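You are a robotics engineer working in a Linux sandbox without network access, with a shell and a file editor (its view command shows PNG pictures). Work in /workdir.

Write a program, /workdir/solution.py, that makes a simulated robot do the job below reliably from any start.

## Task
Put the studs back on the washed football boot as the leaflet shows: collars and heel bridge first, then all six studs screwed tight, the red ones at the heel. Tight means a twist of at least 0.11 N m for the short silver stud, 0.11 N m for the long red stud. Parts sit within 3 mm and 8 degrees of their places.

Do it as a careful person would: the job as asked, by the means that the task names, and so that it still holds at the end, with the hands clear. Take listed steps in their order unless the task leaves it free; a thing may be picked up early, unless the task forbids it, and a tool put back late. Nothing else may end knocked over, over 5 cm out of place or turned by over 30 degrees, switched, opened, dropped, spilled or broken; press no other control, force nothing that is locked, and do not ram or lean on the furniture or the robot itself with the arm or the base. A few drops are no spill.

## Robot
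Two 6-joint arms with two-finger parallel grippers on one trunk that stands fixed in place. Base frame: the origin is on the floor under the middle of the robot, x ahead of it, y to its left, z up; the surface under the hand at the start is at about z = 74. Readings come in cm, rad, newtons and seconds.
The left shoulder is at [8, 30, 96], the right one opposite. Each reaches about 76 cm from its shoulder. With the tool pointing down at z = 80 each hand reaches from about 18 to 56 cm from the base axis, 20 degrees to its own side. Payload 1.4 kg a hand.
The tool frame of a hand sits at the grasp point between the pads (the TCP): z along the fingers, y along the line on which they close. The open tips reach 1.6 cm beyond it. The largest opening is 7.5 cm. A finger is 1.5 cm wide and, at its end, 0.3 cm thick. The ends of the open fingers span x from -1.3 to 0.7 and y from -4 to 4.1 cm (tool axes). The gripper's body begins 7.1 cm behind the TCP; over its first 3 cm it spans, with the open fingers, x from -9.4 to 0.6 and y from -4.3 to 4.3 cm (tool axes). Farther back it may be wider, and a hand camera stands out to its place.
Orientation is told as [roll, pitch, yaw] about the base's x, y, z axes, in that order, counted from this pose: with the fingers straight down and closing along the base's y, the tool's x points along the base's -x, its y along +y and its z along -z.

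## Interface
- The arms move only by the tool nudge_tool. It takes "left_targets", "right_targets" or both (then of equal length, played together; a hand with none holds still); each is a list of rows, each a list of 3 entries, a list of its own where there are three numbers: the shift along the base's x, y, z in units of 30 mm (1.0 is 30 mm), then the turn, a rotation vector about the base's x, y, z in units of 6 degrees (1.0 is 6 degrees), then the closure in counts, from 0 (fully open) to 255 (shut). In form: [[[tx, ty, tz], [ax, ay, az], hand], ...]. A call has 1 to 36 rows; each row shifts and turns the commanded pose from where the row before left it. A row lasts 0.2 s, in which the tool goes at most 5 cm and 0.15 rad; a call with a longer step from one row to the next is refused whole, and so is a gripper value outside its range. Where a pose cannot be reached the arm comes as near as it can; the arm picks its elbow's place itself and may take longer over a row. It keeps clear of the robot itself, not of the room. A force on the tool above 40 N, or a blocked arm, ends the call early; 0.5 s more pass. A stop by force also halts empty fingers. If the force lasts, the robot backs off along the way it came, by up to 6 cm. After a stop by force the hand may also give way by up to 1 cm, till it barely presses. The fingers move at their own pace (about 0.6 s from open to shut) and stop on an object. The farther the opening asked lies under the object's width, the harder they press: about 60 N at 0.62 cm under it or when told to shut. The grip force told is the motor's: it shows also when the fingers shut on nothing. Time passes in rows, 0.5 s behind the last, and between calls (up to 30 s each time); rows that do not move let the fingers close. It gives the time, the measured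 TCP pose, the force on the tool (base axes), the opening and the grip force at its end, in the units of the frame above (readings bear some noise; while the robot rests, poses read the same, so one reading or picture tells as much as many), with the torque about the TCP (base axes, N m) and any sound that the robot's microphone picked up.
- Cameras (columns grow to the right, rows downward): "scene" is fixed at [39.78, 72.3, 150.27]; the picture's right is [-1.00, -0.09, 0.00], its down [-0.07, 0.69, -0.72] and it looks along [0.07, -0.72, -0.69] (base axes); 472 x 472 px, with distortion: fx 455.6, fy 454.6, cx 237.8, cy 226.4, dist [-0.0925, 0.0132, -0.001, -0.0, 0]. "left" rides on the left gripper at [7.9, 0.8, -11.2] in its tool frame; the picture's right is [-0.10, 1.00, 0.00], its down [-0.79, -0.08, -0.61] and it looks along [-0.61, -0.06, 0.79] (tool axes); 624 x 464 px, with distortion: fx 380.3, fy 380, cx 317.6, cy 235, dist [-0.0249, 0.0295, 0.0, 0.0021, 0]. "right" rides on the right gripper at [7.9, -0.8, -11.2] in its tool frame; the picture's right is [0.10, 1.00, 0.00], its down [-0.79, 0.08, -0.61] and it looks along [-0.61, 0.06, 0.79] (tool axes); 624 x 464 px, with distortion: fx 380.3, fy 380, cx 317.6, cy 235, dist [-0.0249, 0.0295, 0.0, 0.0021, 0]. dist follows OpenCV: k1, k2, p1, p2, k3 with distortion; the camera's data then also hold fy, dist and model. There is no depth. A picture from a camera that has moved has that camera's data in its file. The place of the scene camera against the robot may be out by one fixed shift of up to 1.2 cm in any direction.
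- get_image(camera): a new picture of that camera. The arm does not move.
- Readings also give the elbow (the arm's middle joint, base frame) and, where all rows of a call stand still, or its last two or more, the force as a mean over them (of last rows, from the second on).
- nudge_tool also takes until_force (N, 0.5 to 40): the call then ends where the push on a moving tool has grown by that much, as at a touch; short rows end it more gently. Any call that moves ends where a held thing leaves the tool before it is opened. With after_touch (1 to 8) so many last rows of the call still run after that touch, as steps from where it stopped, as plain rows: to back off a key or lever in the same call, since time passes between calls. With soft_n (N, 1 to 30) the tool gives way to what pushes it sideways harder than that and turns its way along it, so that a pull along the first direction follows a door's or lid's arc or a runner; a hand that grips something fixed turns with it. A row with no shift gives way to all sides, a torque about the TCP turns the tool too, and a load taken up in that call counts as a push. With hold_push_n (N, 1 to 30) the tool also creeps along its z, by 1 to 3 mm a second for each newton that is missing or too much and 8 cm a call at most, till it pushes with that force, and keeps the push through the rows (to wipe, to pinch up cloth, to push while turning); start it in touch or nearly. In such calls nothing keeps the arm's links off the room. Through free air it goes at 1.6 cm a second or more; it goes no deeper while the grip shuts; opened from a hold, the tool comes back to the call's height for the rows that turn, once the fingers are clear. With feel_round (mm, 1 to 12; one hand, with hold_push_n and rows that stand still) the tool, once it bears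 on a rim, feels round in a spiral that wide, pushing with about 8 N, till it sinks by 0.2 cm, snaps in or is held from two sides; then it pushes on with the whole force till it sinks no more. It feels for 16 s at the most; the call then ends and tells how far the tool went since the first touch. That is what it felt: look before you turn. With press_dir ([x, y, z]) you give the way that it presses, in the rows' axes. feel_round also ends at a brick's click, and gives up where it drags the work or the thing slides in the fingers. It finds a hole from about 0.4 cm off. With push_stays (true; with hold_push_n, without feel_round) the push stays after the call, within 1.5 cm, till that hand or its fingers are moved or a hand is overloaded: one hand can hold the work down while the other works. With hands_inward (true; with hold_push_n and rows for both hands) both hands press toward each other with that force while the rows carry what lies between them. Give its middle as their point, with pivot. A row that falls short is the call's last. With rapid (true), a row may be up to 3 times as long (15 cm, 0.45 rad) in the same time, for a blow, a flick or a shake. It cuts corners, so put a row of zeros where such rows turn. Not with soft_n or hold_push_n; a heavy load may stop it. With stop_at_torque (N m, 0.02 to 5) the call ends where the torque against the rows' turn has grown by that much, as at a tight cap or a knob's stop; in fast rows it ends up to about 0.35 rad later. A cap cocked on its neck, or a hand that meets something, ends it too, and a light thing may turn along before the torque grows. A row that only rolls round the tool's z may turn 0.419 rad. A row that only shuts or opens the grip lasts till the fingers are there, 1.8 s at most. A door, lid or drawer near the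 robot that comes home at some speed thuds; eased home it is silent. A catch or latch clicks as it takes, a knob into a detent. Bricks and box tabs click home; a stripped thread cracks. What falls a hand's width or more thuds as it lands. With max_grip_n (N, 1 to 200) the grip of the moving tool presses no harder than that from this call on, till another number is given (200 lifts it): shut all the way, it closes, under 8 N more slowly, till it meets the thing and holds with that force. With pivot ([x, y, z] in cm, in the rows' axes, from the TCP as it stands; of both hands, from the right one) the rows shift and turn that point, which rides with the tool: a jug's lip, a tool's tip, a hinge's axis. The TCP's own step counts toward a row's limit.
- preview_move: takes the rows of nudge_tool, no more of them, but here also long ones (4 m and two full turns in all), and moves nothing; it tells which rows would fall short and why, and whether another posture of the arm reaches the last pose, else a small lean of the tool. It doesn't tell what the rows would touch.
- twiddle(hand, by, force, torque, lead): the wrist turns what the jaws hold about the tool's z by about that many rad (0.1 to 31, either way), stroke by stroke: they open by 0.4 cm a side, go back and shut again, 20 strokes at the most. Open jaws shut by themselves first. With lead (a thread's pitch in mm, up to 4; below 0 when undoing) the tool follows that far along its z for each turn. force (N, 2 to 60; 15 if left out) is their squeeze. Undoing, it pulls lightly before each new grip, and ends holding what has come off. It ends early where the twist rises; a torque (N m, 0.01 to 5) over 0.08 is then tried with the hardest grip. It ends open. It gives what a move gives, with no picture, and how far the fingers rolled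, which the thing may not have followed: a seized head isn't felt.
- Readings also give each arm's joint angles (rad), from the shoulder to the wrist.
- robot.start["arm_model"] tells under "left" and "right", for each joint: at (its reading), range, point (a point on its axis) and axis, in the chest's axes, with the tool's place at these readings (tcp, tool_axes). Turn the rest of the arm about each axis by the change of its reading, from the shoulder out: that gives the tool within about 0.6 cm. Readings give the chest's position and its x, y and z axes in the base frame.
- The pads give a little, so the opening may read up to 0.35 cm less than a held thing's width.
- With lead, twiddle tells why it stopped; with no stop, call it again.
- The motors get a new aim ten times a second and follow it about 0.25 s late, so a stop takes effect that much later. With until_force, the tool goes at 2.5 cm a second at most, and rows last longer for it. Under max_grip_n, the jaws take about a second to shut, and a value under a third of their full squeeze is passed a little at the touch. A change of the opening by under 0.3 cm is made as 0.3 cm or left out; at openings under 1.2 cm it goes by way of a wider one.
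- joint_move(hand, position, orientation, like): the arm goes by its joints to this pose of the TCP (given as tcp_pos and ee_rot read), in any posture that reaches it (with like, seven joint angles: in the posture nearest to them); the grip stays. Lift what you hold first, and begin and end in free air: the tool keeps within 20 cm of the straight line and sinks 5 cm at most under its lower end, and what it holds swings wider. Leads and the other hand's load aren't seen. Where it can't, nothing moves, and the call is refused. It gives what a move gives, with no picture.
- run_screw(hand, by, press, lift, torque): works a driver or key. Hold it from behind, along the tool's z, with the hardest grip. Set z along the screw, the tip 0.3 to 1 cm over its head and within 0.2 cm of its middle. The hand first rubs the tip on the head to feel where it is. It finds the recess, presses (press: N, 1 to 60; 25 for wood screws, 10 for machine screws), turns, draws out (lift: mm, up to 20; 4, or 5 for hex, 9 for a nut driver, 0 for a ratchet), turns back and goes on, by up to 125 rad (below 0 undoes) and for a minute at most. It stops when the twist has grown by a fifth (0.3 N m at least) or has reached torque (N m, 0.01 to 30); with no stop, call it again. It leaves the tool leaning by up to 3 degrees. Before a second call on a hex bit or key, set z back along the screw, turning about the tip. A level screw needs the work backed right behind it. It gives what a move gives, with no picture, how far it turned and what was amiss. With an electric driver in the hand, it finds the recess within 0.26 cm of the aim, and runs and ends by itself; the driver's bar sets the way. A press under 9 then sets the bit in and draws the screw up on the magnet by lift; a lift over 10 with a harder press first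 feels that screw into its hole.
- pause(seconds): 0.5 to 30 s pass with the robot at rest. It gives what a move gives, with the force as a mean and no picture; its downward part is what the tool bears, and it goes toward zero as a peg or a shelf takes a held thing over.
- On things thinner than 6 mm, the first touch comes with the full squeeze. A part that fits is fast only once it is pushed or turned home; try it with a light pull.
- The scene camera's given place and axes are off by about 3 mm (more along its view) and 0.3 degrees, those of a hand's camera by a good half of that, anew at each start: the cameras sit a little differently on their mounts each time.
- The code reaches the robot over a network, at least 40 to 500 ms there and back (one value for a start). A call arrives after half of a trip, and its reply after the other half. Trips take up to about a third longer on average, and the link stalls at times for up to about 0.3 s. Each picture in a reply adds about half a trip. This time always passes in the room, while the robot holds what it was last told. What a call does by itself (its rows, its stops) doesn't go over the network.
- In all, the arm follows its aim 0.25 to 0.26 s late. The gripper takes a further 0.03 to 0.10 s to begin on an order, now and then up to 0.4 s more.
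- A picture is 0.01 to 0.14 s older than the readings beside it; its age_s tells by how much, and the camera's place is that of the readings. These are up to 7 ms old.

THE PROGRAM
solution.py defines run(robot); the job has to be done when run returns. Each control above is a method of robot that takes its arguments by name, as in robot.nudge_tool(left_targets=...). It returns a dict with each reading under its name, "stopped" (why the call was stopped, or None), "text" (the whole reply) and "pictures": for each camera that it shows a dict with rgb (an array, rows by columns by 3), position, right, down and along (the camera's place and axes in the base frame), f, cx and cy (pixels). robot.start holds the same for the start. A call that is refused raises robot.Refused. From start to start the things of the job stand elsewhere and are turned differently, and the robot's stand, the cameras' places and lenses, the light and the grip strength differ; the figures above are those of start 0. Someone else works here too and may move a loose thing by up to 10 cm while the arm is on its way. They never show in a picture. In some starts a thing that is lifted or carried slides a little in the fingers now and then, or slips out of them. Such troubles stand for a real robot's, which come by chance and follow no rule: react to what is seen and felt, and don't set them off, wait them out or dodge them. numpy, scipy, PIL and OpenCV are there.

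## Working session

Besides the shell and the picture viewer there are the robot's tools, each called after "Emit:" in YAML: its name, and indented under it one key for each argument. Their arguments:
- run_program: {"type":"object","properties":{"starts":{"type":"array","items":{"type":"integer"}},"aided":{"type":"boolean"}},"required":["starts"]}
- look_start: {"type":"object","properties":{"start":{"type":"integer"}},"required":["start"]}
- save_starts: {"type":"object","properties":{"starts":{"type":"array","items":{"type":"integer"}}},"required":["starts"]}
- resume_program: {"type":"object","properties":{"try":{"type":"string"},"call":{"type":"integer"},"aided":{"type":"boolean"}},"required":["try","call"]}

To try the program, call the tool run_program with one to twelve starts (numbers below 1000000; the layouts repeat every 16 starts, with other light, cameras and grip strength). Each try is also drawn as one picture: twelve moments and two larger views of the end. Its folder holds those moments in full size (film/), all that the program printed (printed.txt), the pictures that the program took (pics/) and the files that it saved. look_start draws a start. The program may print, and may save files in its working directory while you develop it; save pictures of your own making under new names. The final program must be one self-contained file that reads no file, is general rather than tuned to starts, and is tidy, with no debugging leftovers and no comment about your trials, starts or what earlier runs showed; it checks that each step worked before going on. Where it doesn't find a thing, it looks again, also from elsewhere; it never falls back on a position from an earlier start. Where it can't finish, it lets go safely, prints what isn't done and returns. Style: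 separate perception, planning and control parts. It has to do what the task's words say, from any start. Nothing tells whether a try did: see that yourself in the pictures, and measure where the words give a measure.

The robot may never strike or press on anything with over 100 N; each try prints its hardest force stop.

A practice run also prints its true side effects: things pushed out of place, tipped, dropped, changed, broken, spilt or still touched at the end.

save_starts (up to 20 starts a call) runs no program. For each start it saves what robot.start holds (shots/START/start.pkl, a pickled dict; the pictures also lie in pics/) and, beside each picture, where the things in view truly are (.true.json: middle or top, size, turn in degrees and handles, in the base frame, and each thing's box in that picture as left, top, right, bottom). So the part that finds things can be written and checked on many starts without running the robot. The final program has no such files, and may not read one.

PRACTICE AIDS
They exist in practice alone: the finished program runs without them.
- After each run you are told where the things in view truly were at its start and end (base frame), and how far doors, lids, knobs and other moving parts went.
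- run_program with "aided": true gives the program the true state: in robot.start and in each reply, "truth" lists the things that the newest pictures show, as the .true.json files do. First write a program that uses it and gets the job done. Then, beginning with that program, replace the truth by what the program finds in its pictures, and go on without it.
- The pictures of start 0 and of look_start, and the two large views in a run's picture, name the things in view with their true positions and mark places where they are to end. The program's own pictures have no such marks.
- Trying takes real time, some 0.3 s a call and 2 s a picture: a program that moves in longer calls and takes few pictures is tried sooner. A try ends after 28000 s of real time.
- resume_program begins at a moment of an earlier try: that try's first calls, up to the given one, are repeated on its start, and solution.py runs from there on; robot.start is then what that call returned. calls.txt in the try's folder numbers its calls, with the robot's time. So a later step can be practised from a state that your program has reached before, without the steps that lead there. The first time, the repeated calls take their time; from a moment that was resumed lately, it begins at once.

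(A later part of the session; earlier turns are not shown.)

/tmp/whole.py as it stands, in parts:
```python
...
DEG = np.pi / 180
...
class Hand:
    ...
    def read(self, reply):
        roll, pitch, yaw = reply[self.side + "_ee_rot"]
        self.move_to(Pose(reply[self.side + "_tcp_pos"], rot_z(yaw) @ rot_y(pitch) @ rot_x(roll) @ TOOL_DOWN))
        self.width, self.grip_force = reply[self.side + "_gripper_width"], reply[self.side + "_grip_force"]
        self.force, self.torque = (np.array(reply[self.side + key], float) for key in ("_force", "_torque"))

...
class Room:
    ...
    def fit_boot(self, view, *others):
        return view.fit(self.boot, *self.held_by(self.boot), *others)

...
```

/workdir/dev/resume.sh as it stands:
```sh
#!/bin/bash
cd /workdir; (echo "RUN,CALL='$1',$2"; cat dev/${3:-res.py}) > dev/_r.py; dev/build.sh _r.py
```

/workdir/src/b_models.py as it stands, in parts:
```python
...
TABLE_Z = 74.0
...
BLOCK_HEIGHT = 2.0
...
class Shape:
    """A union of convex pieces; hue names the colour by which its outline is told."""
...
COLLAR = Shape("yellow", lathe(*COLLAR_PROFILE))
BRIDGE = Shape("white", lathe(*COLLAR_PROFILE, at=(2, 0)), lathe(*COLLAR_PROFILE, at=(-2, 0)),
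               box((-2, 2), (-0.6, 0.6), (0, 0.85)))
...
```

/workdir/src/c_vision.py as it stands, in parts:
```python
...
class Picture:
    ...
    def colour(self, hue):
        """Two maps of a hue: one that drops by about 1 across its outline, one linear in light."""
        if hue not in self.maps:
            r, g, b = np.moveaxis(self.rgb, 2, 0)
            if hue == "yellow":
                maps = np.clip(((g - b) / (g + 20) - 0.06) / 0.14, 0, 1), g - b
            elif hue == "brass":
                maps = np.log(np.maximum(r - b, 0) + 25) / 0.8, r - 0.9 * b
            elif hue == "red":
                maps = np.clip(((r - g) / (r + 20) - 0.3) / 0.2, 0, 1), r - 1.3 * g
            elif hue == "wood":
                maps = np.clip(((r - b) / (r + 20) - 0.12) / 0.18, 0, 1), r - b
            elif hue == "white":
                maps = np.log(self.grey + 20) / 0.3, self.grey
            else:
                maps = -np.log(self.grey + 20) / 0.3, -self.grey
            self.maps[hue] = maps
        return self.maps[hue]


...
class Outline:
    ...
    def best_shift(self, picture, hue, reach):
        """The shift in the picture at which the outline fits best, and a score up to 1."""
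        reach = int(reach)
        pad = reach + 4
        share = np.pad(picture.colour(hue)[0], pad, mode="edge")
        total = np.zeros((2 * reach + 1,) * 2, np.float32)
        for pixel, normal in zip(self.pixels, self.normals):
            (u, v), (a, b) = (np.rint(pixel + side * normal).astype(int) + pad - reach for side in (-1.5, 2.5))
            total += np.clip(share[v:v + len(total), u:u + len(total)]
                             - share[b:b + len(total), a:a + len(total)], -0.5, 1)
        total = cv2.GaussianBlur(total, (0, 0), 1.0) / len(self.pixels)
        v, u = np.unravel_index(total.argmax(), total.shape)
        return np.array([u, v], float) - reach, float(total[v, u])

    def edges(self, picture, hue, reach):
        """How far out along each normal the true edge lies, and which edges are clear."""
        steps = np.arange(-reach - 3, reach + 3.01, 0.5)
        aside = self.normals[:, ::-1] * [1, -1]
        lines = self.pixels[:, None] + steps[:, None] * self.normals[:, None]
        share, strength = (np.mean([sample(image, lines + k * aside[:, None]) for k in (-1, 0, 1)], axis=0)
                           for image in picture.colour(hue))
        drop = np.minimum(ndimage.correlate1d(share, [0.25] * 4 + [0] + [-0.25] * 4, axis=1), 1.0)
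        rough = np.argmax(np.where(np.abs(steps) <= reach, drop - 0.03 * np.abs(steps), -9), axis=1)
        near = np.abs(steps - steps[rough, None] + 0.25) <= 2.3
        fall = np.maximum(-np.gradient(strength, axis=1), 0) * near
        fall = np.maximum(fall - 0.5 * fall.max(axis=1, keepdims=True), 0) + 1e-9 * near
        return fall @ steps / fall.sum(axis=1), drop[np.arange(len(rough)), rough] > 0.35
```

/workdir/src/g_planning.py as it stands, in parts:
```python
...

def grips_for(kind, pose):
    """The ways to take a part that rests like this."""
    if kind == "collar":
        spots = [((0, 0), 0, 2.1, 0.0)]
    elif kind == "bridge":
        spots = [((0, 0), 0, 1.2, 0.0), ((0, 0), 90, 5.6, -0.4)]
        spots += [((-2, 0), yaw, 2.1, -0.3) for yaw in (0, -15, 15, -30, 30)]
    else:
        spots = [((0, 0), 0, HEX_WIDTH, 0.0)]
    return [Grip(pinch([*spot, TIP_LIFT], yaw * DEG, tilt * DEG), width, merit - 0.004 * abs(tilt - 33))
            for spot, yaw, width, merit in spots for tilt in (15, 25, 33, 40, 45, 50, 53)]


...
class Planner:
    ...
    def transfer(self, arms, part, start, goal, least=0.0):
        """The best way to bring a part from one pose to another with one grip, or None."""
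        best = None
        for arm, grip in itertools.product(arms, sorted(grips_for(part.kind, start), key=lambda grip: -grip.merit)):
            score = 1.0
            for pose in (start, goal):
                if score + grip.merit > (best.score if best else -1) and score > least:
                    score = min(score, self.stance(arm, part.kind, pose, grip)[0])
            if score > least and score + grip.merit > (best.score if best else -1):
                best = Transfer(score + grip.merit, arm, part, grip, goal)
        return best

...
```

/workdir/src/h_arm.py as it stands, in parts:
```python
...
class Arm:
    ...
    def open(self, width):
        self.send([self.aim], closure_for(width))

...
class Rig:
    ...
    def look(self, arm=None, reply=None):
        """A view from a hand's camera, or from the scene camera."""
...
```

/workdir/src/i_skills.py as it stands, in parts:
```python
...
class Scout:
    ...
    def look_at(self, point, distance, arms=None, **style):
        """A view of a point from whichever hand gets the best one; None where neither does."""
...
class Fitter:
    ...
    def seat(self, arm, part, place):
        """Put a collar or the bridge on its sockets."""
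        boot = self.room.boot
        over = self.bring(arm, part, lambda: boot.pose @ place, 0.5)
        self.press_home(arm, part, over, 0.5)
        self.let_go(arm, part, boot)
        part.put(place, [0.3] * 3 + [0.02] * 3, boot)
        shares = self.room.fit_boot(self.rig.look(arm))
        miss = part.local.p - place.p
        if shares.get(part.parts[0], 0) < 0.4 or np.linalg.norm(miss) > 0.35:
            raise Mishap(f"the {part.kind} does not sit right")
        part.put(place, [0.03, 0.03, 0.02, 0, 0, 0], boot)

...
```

View /workdir/pics/m.png

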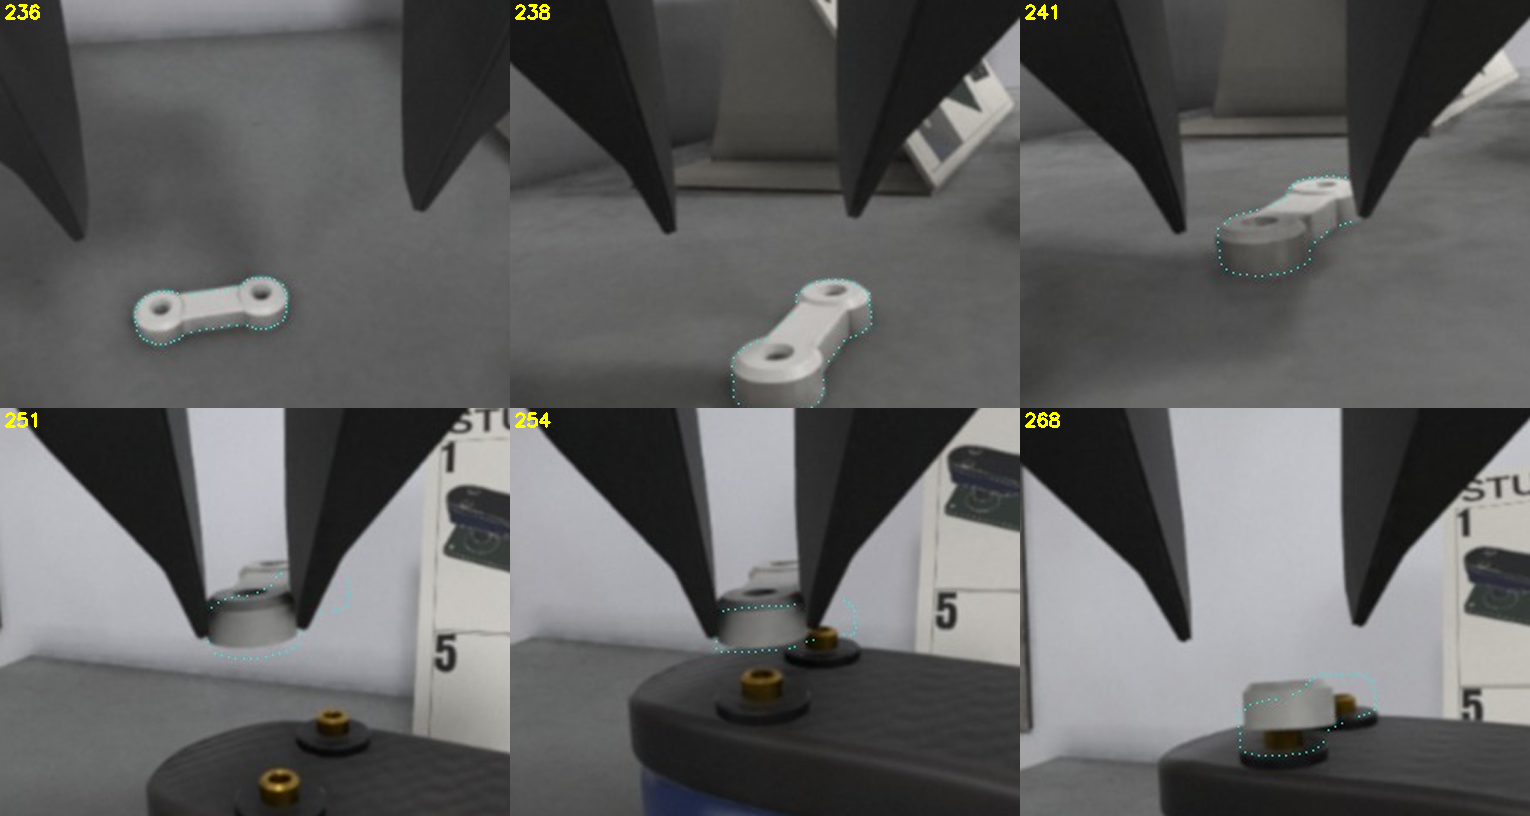

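```bash
cd /workdir; python - <<'E'
p='src/c_vision.py'; s=open(p).read()
s=s.replace('''            elif hue == "white":
                maps = np.log(self.grey + 20) / 0.3, self.grey
''','''            elif hue == "any":
                maps = np.log(self.grey + 20) / 0.2, self.grey
''')
s=s.replace('''            total += np.clip(share[v:v + len(total), u:u + len(total)]
                             - share[b:b + len(total), a:a + len(total)], -0.5, 1)
''','''            drop = share[v:v + len(total), u:u + len(total)] - share[b:b + len(total), a:a + len(total)]
            total += np.clip(np.abs(drop) if hue == "any" else drop, -0.5, 1)
''')
s=s.replace('''        drop = np.minimum(ndimage.correlate1d(share, [0.25] * 4 + [0] + [-0.25] * 4, axis=1), 1.0)
''','''        drop = ndimage.correlate1d(share, [0.25] * 4 + [0] + [-0.25] * 4, axis=1)
        fall = -np.gradient(strength, axis=1)
        if hue == "any":
            drop, fall = np.abs(drop), np.abs(fall)
        drop = np.minimum(drop, 1.0)
''').replace("fall = np.maximum(-np.gradient(strength, axis=1), 0) * near","fall = np.maximum(fall, 0) * near")
open(p,'w').write(s)
p='src/b_models.py'; s=open(p).read()
s=s.replace('Shape("white"','Shape("any"')
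open(p,'w').write(s)
p='src/g_planning.py'; s=open(p).read()
s=s.replace('''def grips_for(kind, pose):
    """The ways to take a part that rests like this."""''','''def grips_for(kind, pose, exact):
    """The ways to take a part that rests like this; exact ones leave no doubt how it lies in the fingers."""''')
s=s.replace('''        spots = [((0, 0), 0, 1.2, 0.0), ((0, 0), 90, 5.6, -0.4)]
        spots += [((-2, 0), yaw, 2.1, -0.3) for yaw in (0, -15, 15, -30, 30)]
''','''        spots = [((-0.2, 0), yaw, 1.2, -0.01 * abs(yaw)) for yaw in ((0,) if exact else (0, -15, 15))]
        if not exact:
            spots += [((-2, 0), yaw, 2.1, -0.1 - 0.005 * abs(yaw)) for yaw in (0, -15, 15, -30, 30)]
            spots += [((0, 0), 90, 6.0, -0.35)]
''')
s=s.replace("sorted(grips_for(part.kind, start), key=lambda grip: -grip.merit)):","sorted(grips, key=lambda grip: -grip.merit)):").replace('''        best = None
        for arm, grip in''','''        best, grips = None, grips_for(part.kind, start, exact=goal.p[2] > TABLE_Z + BLOCK_HEIGHT)
        for arm, grip in''')
open(p,'w').write(s)
p='src/i_skills.py'; s=open(p).read()
s=s.replace('''        shares = self.room.fit_boot(self.rig.look(arm))
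        miss''','''        view = part.kind == "bridge" and self.scout.look_at(part.middle, 20, [arm], turn=-40 * DEG, tilt=25 * DEG)
        shares = self.room.fit_boot(view or self.rig.look(arm))
        miss''')
open(p,'w').write(s)
E
dev/resume.sh 016 232
```

```text
(no output)
```

Emit:
resume_program:
  try: "016_start4"
  call: 232
  aided: true

```text
start 4: the program ran to its end; ended at 365 s after 34 calls; force stops 0; side effects: none; picture: runs/019_start4/film.png
truly, at the start (base frame, cm): yellow stud collar middle [47.4, 27.5, 74.5], turned -7.0 degrees; yellow stud collar middle [47.4, 41.1, 74.5], turned 165.0 degrees; yellow stud collar middle [51.7, 31.7, 74.5], turned -17.0 degrees; white heel bridge middle [65.3, 30.9, 74.5], turned 5.0 degrees; short silver stud middle [35.9, -18.5, 76.0], turned -71.0 degrees; short silver stud middle [37.4, -22.9, 76.0], turned -54.0 degrees; short silver stud middle [40.2, -17.1, 76.0], turned -37.0 degrees; short silver stud middle [41.7, -21.4, 76.0], turned -20.0 degrees; long red stud middle [44.4, -15.6, 76.3], turned -3.0 degrees; long red stud middle [45.9, -19.9, 76.3], turned 14.0 degrees; stud block middle [40.9, -19.2, 75.0], turned -71.0 degrees; leaflet middle [77.8, -7.2, 87.3], turned -86.0 degrees
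truly, at the end (base frame, cm): yellow stud collar middle [52.9, -1.1, 89.8], turned -32.0 degrees; yellow stud collar middle [52.4, -7.0, 89.8], turned 106.0 degrees; yellow stud collar middle [46.7, -1.0, 89.8], turned 45.0 degrees; yellow stud collar middle [48.0, -7.0, 89.8], turned -51.0 degrees; white heel bridge middle [36.1, 2.4, 74.5], turned 16.0 degrees; short silver stud middle [35.9, -18.5, 76.0], turned -71.0 degrees; short silver stud middle [37.4, -22.9, 76.0], turned -54.0 degrees; short silver stud middle [40.2, -17.1, 76.0], turned -37.0 degrees; short silver stud middle [41.7, -21.4, 76.0], turned -20.0 degrees; long red stud middle [44.4, -15.6, 76.3], turned -3.0 degrees; long red stud middle [45.9, -19.9, 76.3], turned 14.0 degrees; stud block middle [40.9, -19.2, 75.0], turned -71.0 degrees; leaflet middle [77.8, -7.2, 87.3], turned -86.0 degrees
232 CHECKPOINT Step(kind='bridge', socket=None) t=314
232 choose 0.64 left bridge [64.76 30.61 74.  ] grip [-0.   -0.45  1.89] y90 t33 to [34.64 14.6  74.  ]
232  route l 3 [57.42 29.77 86.22] y1 t20
236  fit a0.94
236 choose 0.57 left bridge [64.46 30.63 74.  ] grip [-2.66 -0.38  1.78] y30 t45 to [34.59  2.64 74.  ]
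236  route l 1 [63.86 33.25 79.28] y-55 t45
238  fit a0.88
241  fit a0.64
245  shut l p [63.84 33.17 75.65] lag [0.07 0.04 0.16] F [0.4 0.5 0.4] w 1.98
246 took 1.98 [-0.02  0.   -0.14]
246  route l 3 [34.02  5.19 78.95] y-55 t45
250  fit 
250  agree 0.27
250  fit a0.70
253  fit 
253  agree 0.50
259 lowered [0.51 0.04 0.2 ] l p [34.32  4.78 75.81] lag [ 0.51 -0.33  0.79] F [-3.3  0.9  8.2] w 1.98
262 choose 0.93 left bridge [34.94  2.18 74.  ] grip [-0.65  0.    1.89] y0 t33 to [49.54 11.67 89.74]
262  route l 1 [30.65  5.24 87.32] y-44 t10
264  fit a0.68
264 choose 0.94 left bridge [36.18  1.51 74.  ] grip [-0.65  0.    1.89] y0 t33 to [49.5  11.7  89.77]
264  route l 1 [36.02  2.14 79.39] y-76 t33
266  fit a0.32
266 MISHAP the bridge is not where it was
266 CHECKPOINT end t=365
Traceback (most recent call last):
  File "solution.py", line 1673, in run
    try: main(robot)
         ~~~~^^^^^^^
  File "solution.py", line 1735, in main
    try: job.work()
         ~~~~~~~~^^
  File "solution.py", line 1643, in work
    self.do(self.steps[0])
    ~~~~~~~^^^^^^^^^^^^^^^
  File "solution.py", line 1701, in g
    r=f(*a,**k)
  File "solution.py", line 1638, in do
    arm, part = self.fetch(step.kind, Pose(socket))
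                ~~~~~~~~~~^^^^^^^^^^^^^^^^^^^^^^^^^
  File "solution.py", line 1625, in fetch
    self.fitter.take(arm, part, grip)
    ~~~~~~~~~~~~~~~~^^^^^^^^^^^^^^^^^
  File "solution.py", line 1701, in g
    r=f(*a,**k)
  File "solution.py", line 1431, in take
    raise Mishap(f"the {part.kind} is not where it was")
<run_path>.Mishap: the bridge is not where it was
END calls 266 time 364.6 cpu 6
```

```bash
cd /workdir; cat runs/019_start4/printed.txt | cut -c1-200 | head -150
```

```text
232 CHECKPOINT Step(kind='bridge', socket=None) t=314
232 choose 0.64 left bridge [64.76 30.61 74.  ] grip [-0.   -0.45  1.89] y90 t33 to [34.64 14.6  74.  ]
232  route l 3 [57.42 29.77 86.22] y1 t20
236  fit a0.94
236 choose 0.57 left bridge [64.46 30.63 74.  ] grip [-2.66 -0.38  1.78] y30 t45 to [34.59  2.64 74.  ]
236  route l 1 [63.86 33.25 79.28] y-55 t45
238  fit a0.88
241  fit a0.64
245  shut l p [63.84 33.17 75.65] lag [0.07 0.04 0.16] F [0.4 0.5 0.4] w 1.98
246 took 1.98 [-0.02  0.   -0.14]
246  route l 3 [34.02  5.19 78.95] y-55 t45
250  fit 
250  agree 0.27
250  fit a0.70
253  fit 
253  agree 0.50
259 lowered [0.51 0.04 0.2 ] l p [34.32  4.78 75.81] lag [ 0.51 -0.33  0.79] F [-3.3  0.9  8.2] w 1.98
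262 choose 0.93 left bridge [34.94  2.18 74.  ] grip [-0.65  0.    1.89] y0 t33 to [49.54 11.67 89.74]
262  route l 1 [30.65  5.24 87.32] y-44 t10
264  fit a0.68
264 choose 0.94 left bridge [36.18  1.51 74.  ] grip [-0.65  0.    1.89] y0 t33 to [49.5  11.7  89.77]
264  route l 1 [36.02  2.14 79.39] y-76 t33
266  fit a0.32
266 MISHAP the bridge is not where it was
266 CHECKPOINT end t=365
Traceback (most recent call last):
  File "solution.py", line 1673, in run
    try: main(robot)
         ~~~~^^^^^^^
  File "solution.py", line 1735, in main
    try: job.work()
         ~~~~~~~~^^
  File "solution.py", line 1643, in work
    self.do(self.steps[0])
    ~~~~~~~^^^^^^^^^^^^^^^
  File "solution.py", line 1701, in g
    r=f(*a,**k)
  File "solution.py", line 1638, in do
    arm, part = self.fetch(step.kind, Pose(socket))
                ~~~~~~~~~~^^^^^^^^^^^^^^^^^^^^^^^^^
  File "solution.py", line 1625, in fetch
    self.fitter.take(arm, part, grip)
    ~~~~~~~~~~~~~~~~^^^^^^^^^^^^^^^^^
  File "solution.py", line 1701, in g
    r=f(*a,**k)
  File "solution.py", line 1431, in take
    raise Mishap(f"the {part.kind} is not where it was")
<run_path>.Mishap: the bridge is not where it was
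END calls 266 time 364.6 cpu 6
```

```bash
cd /workdir; ls; wc -l src/*.py; cat src/a_geometry.py src/b_models.py
```

```text
dev
pics
runs
shots
solution.py
src
start0
  180 src/a_geometry.py
  105 src/b_models.py
  149 src/c_vision.py
  256 src/d_belief.py
  169 src/e_finding.py
  112 src/f_room.py
  192 src/g_planning.py
  134 src/h_arm.py
  282 src/i_skills.py
   66 src/j_job.py
 1645 total
import itertools
from collections import namedtuple

import cv2
import numpy as np
from scipy import ndimage
from scipy.linalg import block_diag
from scipy.spatial import ConvexHull

# =============================================================================
# Geometry and kinematics (cm, rad)
# =============================================================================

UP = np.array([0.0, 0.0, 1.0])
DEG = np.pi / 180
SIDES = ("left", "right")
TOOL_DOWN = np.diag([-1.0, 1.0, -1.0])


def rot_x(a):
    c, s = np.cos(a), np.sin(a)
    return np.array([[1, 0, 0], [0, c, -s], [0, s, c]])


def rot_y(a):
    c, s = np.cos(a), np.sin(a)
    return np.array([[c, 0, s], [0, 1, 0], [-s, 0, c]])


def rot_z(a):
    c, s = np.cos(a), np.sin(a)
    return np.array([[c, -s, 0], [s, c, 0], [0, 0, 1]])


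def rot_exp(vector):
    return cv2.Rodrigues(np.asarray(vector, float))[0]


def rot_log(R):
    w = np.array([R[2, 1] - R[1, 2], R[0, 2] - R[2, 0], R[1, 0] - R[0, 1]]) / 2
    sine, cosine = np.linalg.norm(w), (np.trace(R) - 1) / 2
    if sine < 1e-6 and cosine < 0:
        return cv2.Rodrigues(R)[0].ravel()
    return w * np.arctan2(sine, cosine) / max(sine, 1e-12)


def wrap(angle, period=2 * np.pi):
    return (angle + period / 2) % period - period / 2


def heading(angle):
    return np.array([np.cos(angle), np.sin(angle), 0.0])


def bearing(vector):
    return np.arctan2(vector[1], vector[0])


def level_gap(a, b):
    return np.hypot(a[0] - b[0], a[1] - b[1])


class Pose:
    """A rigid placement: position p and rotation R."""

    def __init__(self, p=(0, 0, 0), R=None):
        self.p = np.array(p, float)
        self.R = np.eye(3) if R is None else R

    def __matmul__(self, other):
        return Pose(self.p + self.R @ other.p, self.R @ other.R)

    def inverse(self):
        return Pose(-self.R.T @ self.p, self.R.T)

    def apply(self, points):
        return np.asarray(points, float) @ self.R.T + self.p

    def local(self, points):
        return (np.asarray(points, float) - self.p) @ self.R

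    def shifted(self, shift):
        return Pose(self.p + shift, self.R)

    def turned(self, R, about):
        return Pose(about + R @ (self.p - about), R @ self.R)

    def twisted(self, twist):
        return Pose(self.p + twist[:3], rot_exp(twist[3:]) @ self.R)

    def twist_to(self, other):
        return np.r_[other.p - self.p, rot_log(other.R @ self.R.T)]


def tool_rotation(yaw, tilt, roll=0.0):
    """Fingers tilted forward from straight down, toward the bearing yaw."""
    return rot_z(yaw) @ rot_y(-tilt) @ rot_z(roll) @ TOOL_DOWN


def pinch(point, yaw, tilt):
    """The tool's pose with the fingers' ends on both sides of a point and no lower than it."""
    R = tool_rotation(yaw, tilt)
    corners = np.array([[0.6, 0, 1.56], [-0.37, 0, 1.56]]) @ R.T
    middle = R @ [0.11 + 0.37 * np.clip(tilt / (30 * DEG), -0.25, 1), 0, 1.56]
    return Pose(np.array(point, float) - [middle[0], middle[1], corners[:, 2].min()], R)


class Kinematics:
    """Closed-form model of one arm: swing, shoulder, elbow, wrist pitch, wrist yaw, roll."""

    SHOULDER_OUT, UPPER_ARM, WRIST_LINK = 2.0, 26.4, 7.4
    FOREARM = np.array([24.5, 0.0, 6.0])
    FLANGE = np.array([[0.0, 0, 1], [0, 1, 0], [-1, 0, 0]])
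    WRIST_TO_TCP = np.array([4.4, 0.0, 16.635])
    LOW = np.array([-2.5, -1.5, 0.36, -1.51, -1.51, -2.03])
    HIGH = np.array([2.5, 2.03, 3.0, 1.51, 1.51, 2.03])

    def __init__(self, side):
        self.base = np.array([6.0, 30.0 if side == "left" else -30.0, 96.0])

    def chain(self, q):
        """The tool's pose, and a point on each joint's axis with that axis."""
        R = rot_z(q[0])
        shoulder, across = self.base + R[:, 0] * self.SHOULDER_OUT, R[:, 1]
        R = R @ rot_y(q[1])
        elbow = shoulder + R[:, 2] * self.UPPER_ARM
        R = R @ rot_y(q[2] - np.pi / 2)
        wrist = elbow + R @ self.FOREARM
        R = R @ rot_y(q[3])
        hand, yaw_axis = wrist + R[:, 0] * self.WRIST_LINK, R[:, 2]
        R = R @ rot_z(q[4]) @ rot_x(q[5]) @ self.FLANGE
        points = np.array([self.base, shoulder, elbow, wrist, hand, hand])
        axes = np.array([UP, across, across, across, yaw_axis, R[:, 2]])
        return Pose(hand + R @ self.WRIST_TO_TCP, R), points, axes

    def forward(self, q):
        return self.chain(q)[0]

    def solve(self, pose):
        """Joint angles for a pose; beyond reach, those of the stretched arm."""
        hand = pose.p - pose.R @ self.WRIST_TO_TCP - self.base
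        swing = bearing(hand)
        M = rot_z(-swing) @ pose.R @ self.FLANGE.T
        pitch = np.arctan2(-M[2, 0], M[0, 0])
        out = np.hypot(*hand[:2]) - self.SHOULDER_OUT - self.WRIST_LINK * np.cos(pitch)
        rise = hand[2] + self.WRIST_LINK * np.sin(pitch)
        a, b = self.UPPER_ARM, np.linalg.norm(self.FOREARM)
        bend = np.arccos(np.clip((out**2 + rise**2 - a * a - b * b) / (2 * a * b), -1, 1))
        shoulder = np.arctan2(out, rise) - np.arctan2(b * np.sin(bend), a + b * np.cos(bend))
        elbow = bend + np.arctan2(self.FOREARM[2], self.FOREARM[0])
        return np.array([swing, shoulder, elbow, pitch - shoulder - elbow + np.pi / 2,
                         np.arcsin(np.clip(M[1, 0], -1, 1)), np.arctan2(-M[1, 2], M[1, 1])])

    def ease(self, q):
        """1 or more well inside the joints' ranges and the reach, below 0 outside."""
        bend = q[2] - np.arctan2(self.FOREARM[2], self.FOREARM[0])
        spare = (self.UPPER_ARM + np.linalg.norm(self.FOREARM)) * (1 - np.cos(bend / 2))
        return min(np.min(q - self.LOW) / 0.2, np.min(self.HIGH - q) / 0.2, (spare - 0.2) / 2)

    def links(self, q):
        """Spheres (x, y, z, radius) that fill the arm from the shoulder to the wrist."""
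        _, points, axes = self.chain(q)
        centres = np.vstack([np.linspace(points[1], points[2], 6), np.linspace(points[2], points[3], 7)[1:],
                             points[4], points[4] + 4.5 * axes[4]])
        return np.c_[centres, [4.0] * 12 + [3.4] * 2]

    def error_basis(self, q):
        """Tool twists for joint offsets, a skewed gripper mount and sag, in units of their spread."""
        tool, points, axes = self.chain(q)
        joints = np.c_[np.cross(axes, tool.p - points), axes].T
        mount = np.kron(np.eye(2), tool.R)
        weight_at = points[5] + 7 * tool.R[:, 2]
        load = np.sum(axes * np.cross(weight_at - points, -UP), axis=1) / 30
        return np.c_[joints * [0.02, 0.015, 0.02, 0.04, 0.04, 0.04],
                     mount * [0.5, 0.5, 0.5, 0.04, 0.04, 0.04],
                     (joints * load)[:, 1:5] * [0.015, 0.02, 0.04, 0.04],
                     np.eye(6) * [0.3, 0.3, 0.3, 0.006, 0.006, 0.006]]


ARMS = {side: Kinematics(side) for side in SIDES}

# =============================================================================
# Shapes of the things and of the hand
# =============================================================================

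TABLE_Z = 74.0
SEAT_HEIGHT = 15.3              # the pads on the sole, above the table
COLLAR_HEIGHT = 1.0
BLOCK_HEIGHT = 2.0
SHANK_LENGTH = 1.1
HEX_HEIGHT = 0.72
SOCKETS = np.array([[2.0, 0, 0], [-2.0, 0, 0], [2.9, -12.8, 0], [-3.3, -12.8, 0],
                    [2.5, -18.8, 0], [-1.9, -18.8, 0]])
HEEL, FOREFOOT = (0, 1), (2, 3, 4, 5)
BLOCK_HOLES = np.array([[x, y, BLOCK_HEIGHT] for x in (-4.5, 0, 4.5) for y in (2.3, -2.3)])
FINGER_END = np.array([0.3, 0.0, 1.56])


def lathe(*profile, sides=32, at=(0, 0)):
    """Points of a body of revolution, from (radius, height) pairs."""
    angles = np.arange(sides) * 2 * np.pi / sides
    return np.vstack([np.c_[at[0] + r * np.cos(angles), at[1] + r * np.sin(angles), np.full(sides, z)]
                      for r, z in profile])


def box(xs, ys, zs):
    return np.array(list(itertools.product(xs, ys, zs)), float)


class Shape:
    """A union of convex pieces; hue names the colour by which its outline is told."""

    def __init__(self, hue, *pieces):
        self.hue, self.pieces = hue, pieces
        self.faces = [np.unique(ConvexHull(piece).equations.round(4), axis=0) for piece in pieces]
        points = np.vstack(pieces)
        self.middle = (points.min(0) + points.max(0)) / 2
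        self.radius = np.linalg.norm(points - self.middle, axis=1).max()

    def blocks(self, eye, points, grow, skip=None):
        """Which of the points are hidden from the eye (both in the shape's own frame)."""
        hidden = np.zeros(len(points), bool)
        for k, faces in enumerate(self.faces):
            start = faces[:, :3] @ eye + faces[:, 3] - grow
            slope = (points - eye) @ faces[:, :3].T
            t = -start / np.where(np.abs(slope) < 1e-9, 1e-9, slope)
            enter = np.where(slope < 0, t, 0).max(axis=1)
            leave = np.where(slope >= 0, t, 1).min(axis=1)
            hidden |= (enter < leave) if skip is None else (enter < leave) & (skip != k)
        return hidden

    def distance(self, points):
        """A lower bound on each point's distance from the shape."""
        return np.min([(points @ f[:, :3].T + f[:, 3]).max(axis=1) for f in self.faces], axis=0)


FINGER_TIP = np.vstack([box((-0.37, 0.6), (0, 0.29), (1.56,)), box((-1.4, 0.6), (0, 0.52), (0.5,))])
FINGER_BLADE = np.vstack([box((-1.4, 0.6), (0, 0.6), (0.6,)), box((-4.2, 0.6), (0, 1.7), (-2.5,)),
                          box((-8.5, 0.6), (0, 2.6), (-5.6, -6.8))])
FINGERS = [(sign, Shape(hue, piece * [1, sign, 1]))
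           for hue, piece in (("dark", FINGER_TIP), (None, FINGER_BLADE)) for sign in (1, -1)]
PALM = Shape(None, box((-9.4, 0.6), (-5.0, 5.0), (-5.5, -10.0)))


def gripper_parts(width):
    return [(shape, Pose([0, sign * width / 2, 0])) for sign, shape in FINGERS] + [(PALM, Pose())]


def hand_spheres(width):
    """Spheres (x, y, z, radius) in tool axes that fill fingers, palm, wrist and camera."""
    finger = np.array([[0.1, 0.15, 1.0, 0.3], [-0.4, 0.3, -0.3, 0.7], [-0.5, 0.8, -2.5, 1.0], [-3.0, 0.8, -2.6, 1.0],
                       [-0.7, 1.3, -5.6, 1.3], [-4.0, 1.3, -5.6, 1.3], [-7.2, 1.3, -6.0, 1.3]]) + [0, width / 2, 0, 0]
    body = [[x, y, -8.5, 2.0] for x in (-7.4, -4.4, -1.4) for y in (-2.8, 2.8)] + [[-4.4, 0, -12.5, 3.2]]
    camera = [[2.0, 0, -12.5, 0.8], [5.0, 0, -12.5, 0.8], [8.5, 0.8, -12.0, 1.4], [8.5, -0.8, -12.0, 1.4]]
    return np.vstack([finger, finger * [1, -1, 1, 1], body, camera])


def slab(low, high, *discs):
    return np.vstack([lathe((r, low), (r, high), sides=12, at=(x, y)) for x, y, r in discs])


COLLAR_PROFILE = ((1.0, 0), (1.05, 0.06), (1.05, 0.8), (0.8, COLLAR_HEIGHT))
BOSS = Shape("brass", lathe((0.46, 0.4), (0.36, 0.5)))
COLLAR = Shape("yellow", lathe(*COLLAR_PROFILE))
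BRIDGE = Shape("any", lathe(*COLLAR_PROFILE, at=(2, 0)), lathe(*COLLAR_PROFILE, at=(-2, 0)),
               box((-2, 2), (-0.6, 0.6), (0, 0.85)))
RED_HEAD = Shape("red", lathe((0.75, 0), (0.75, HEX_HEIGHT), (0.45, 1.65), (0.35, 1.7), sides=16))
SILVER_HEAD = Shape(None, lathe((0.75, 0), (0.75, HEX_HEIGHT), (0.3, 1.2), sides=16))
BLOCK = Shape("wood", slab(0, BLOCK_HEIGHT, *[(x, y, 0.4) for x in (-6.1, 6.1) for y in (-3.8, 3.8)]))
BOOT = Shape(None,
             np.vstack([slab(-2.2, -0.3, (0, 0.3, 3.9), (-0.2, -13, 5.0), (0.3, -19.7, 4.2)),
                        slab(-8.6, -8.5, (0, 0.4, 3.4), (0, -5, 3.0)), slab(-5.1, -5, (0, -19, 2.8))]),
             box((-5.5, 5.5), (3.2, -21.4), (-SEAT_HEIGHT, 1.2 - SEAT_HEIGHT)),
             lathe((3.0, -14.3), (1.5, -8), sides=8, at=(0, -2)), lathe((1.3, -14.3), (1.3, -4), sides=8, at=(0, -18.7)))
BOOT_MIDDLE = np.array([0.0, -9.5, 0.0])
LEAFLET = Shape(None, np.array([[x, y, z] for x, z in ((0, 0), (15.3, 26.5), (19.3, 0)) for y in (-21.0, 21.0)]))
PAGE_SHADES = np.array([[int(shade) for shade in row] for row in """
    878777788777788788899  878777788778888878899  799997898568998789978  868999999999999999999
    722348979999989998999  733336555699879866679  865346444477555655557  899986444477455555556
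    888887666788655666568  689858779999988788889  899887333557999999999  888888322323575555469
    887788323323653222227  865567433333874334459  754446876434889999999  765556777777778888888
    """.split()], float).ravel()
PAGE_POINTS = np.array([[15.3 * up, y, 26.5 * up] for up in np.arange(15.5, 0, -1) / 16 for y in range(20, -21, -2)])
PLATFORM = Shape(None, box((-12, 17), (-42, 42), (83, 87.5)), box((-12, -2), (-5, 5), (87, 150)))
SHAPES = {"collar": COLLAR, "bridge": BRIDGE, "silver stud": SILVER_HEAD, "red stud": RED_HEAD}
```

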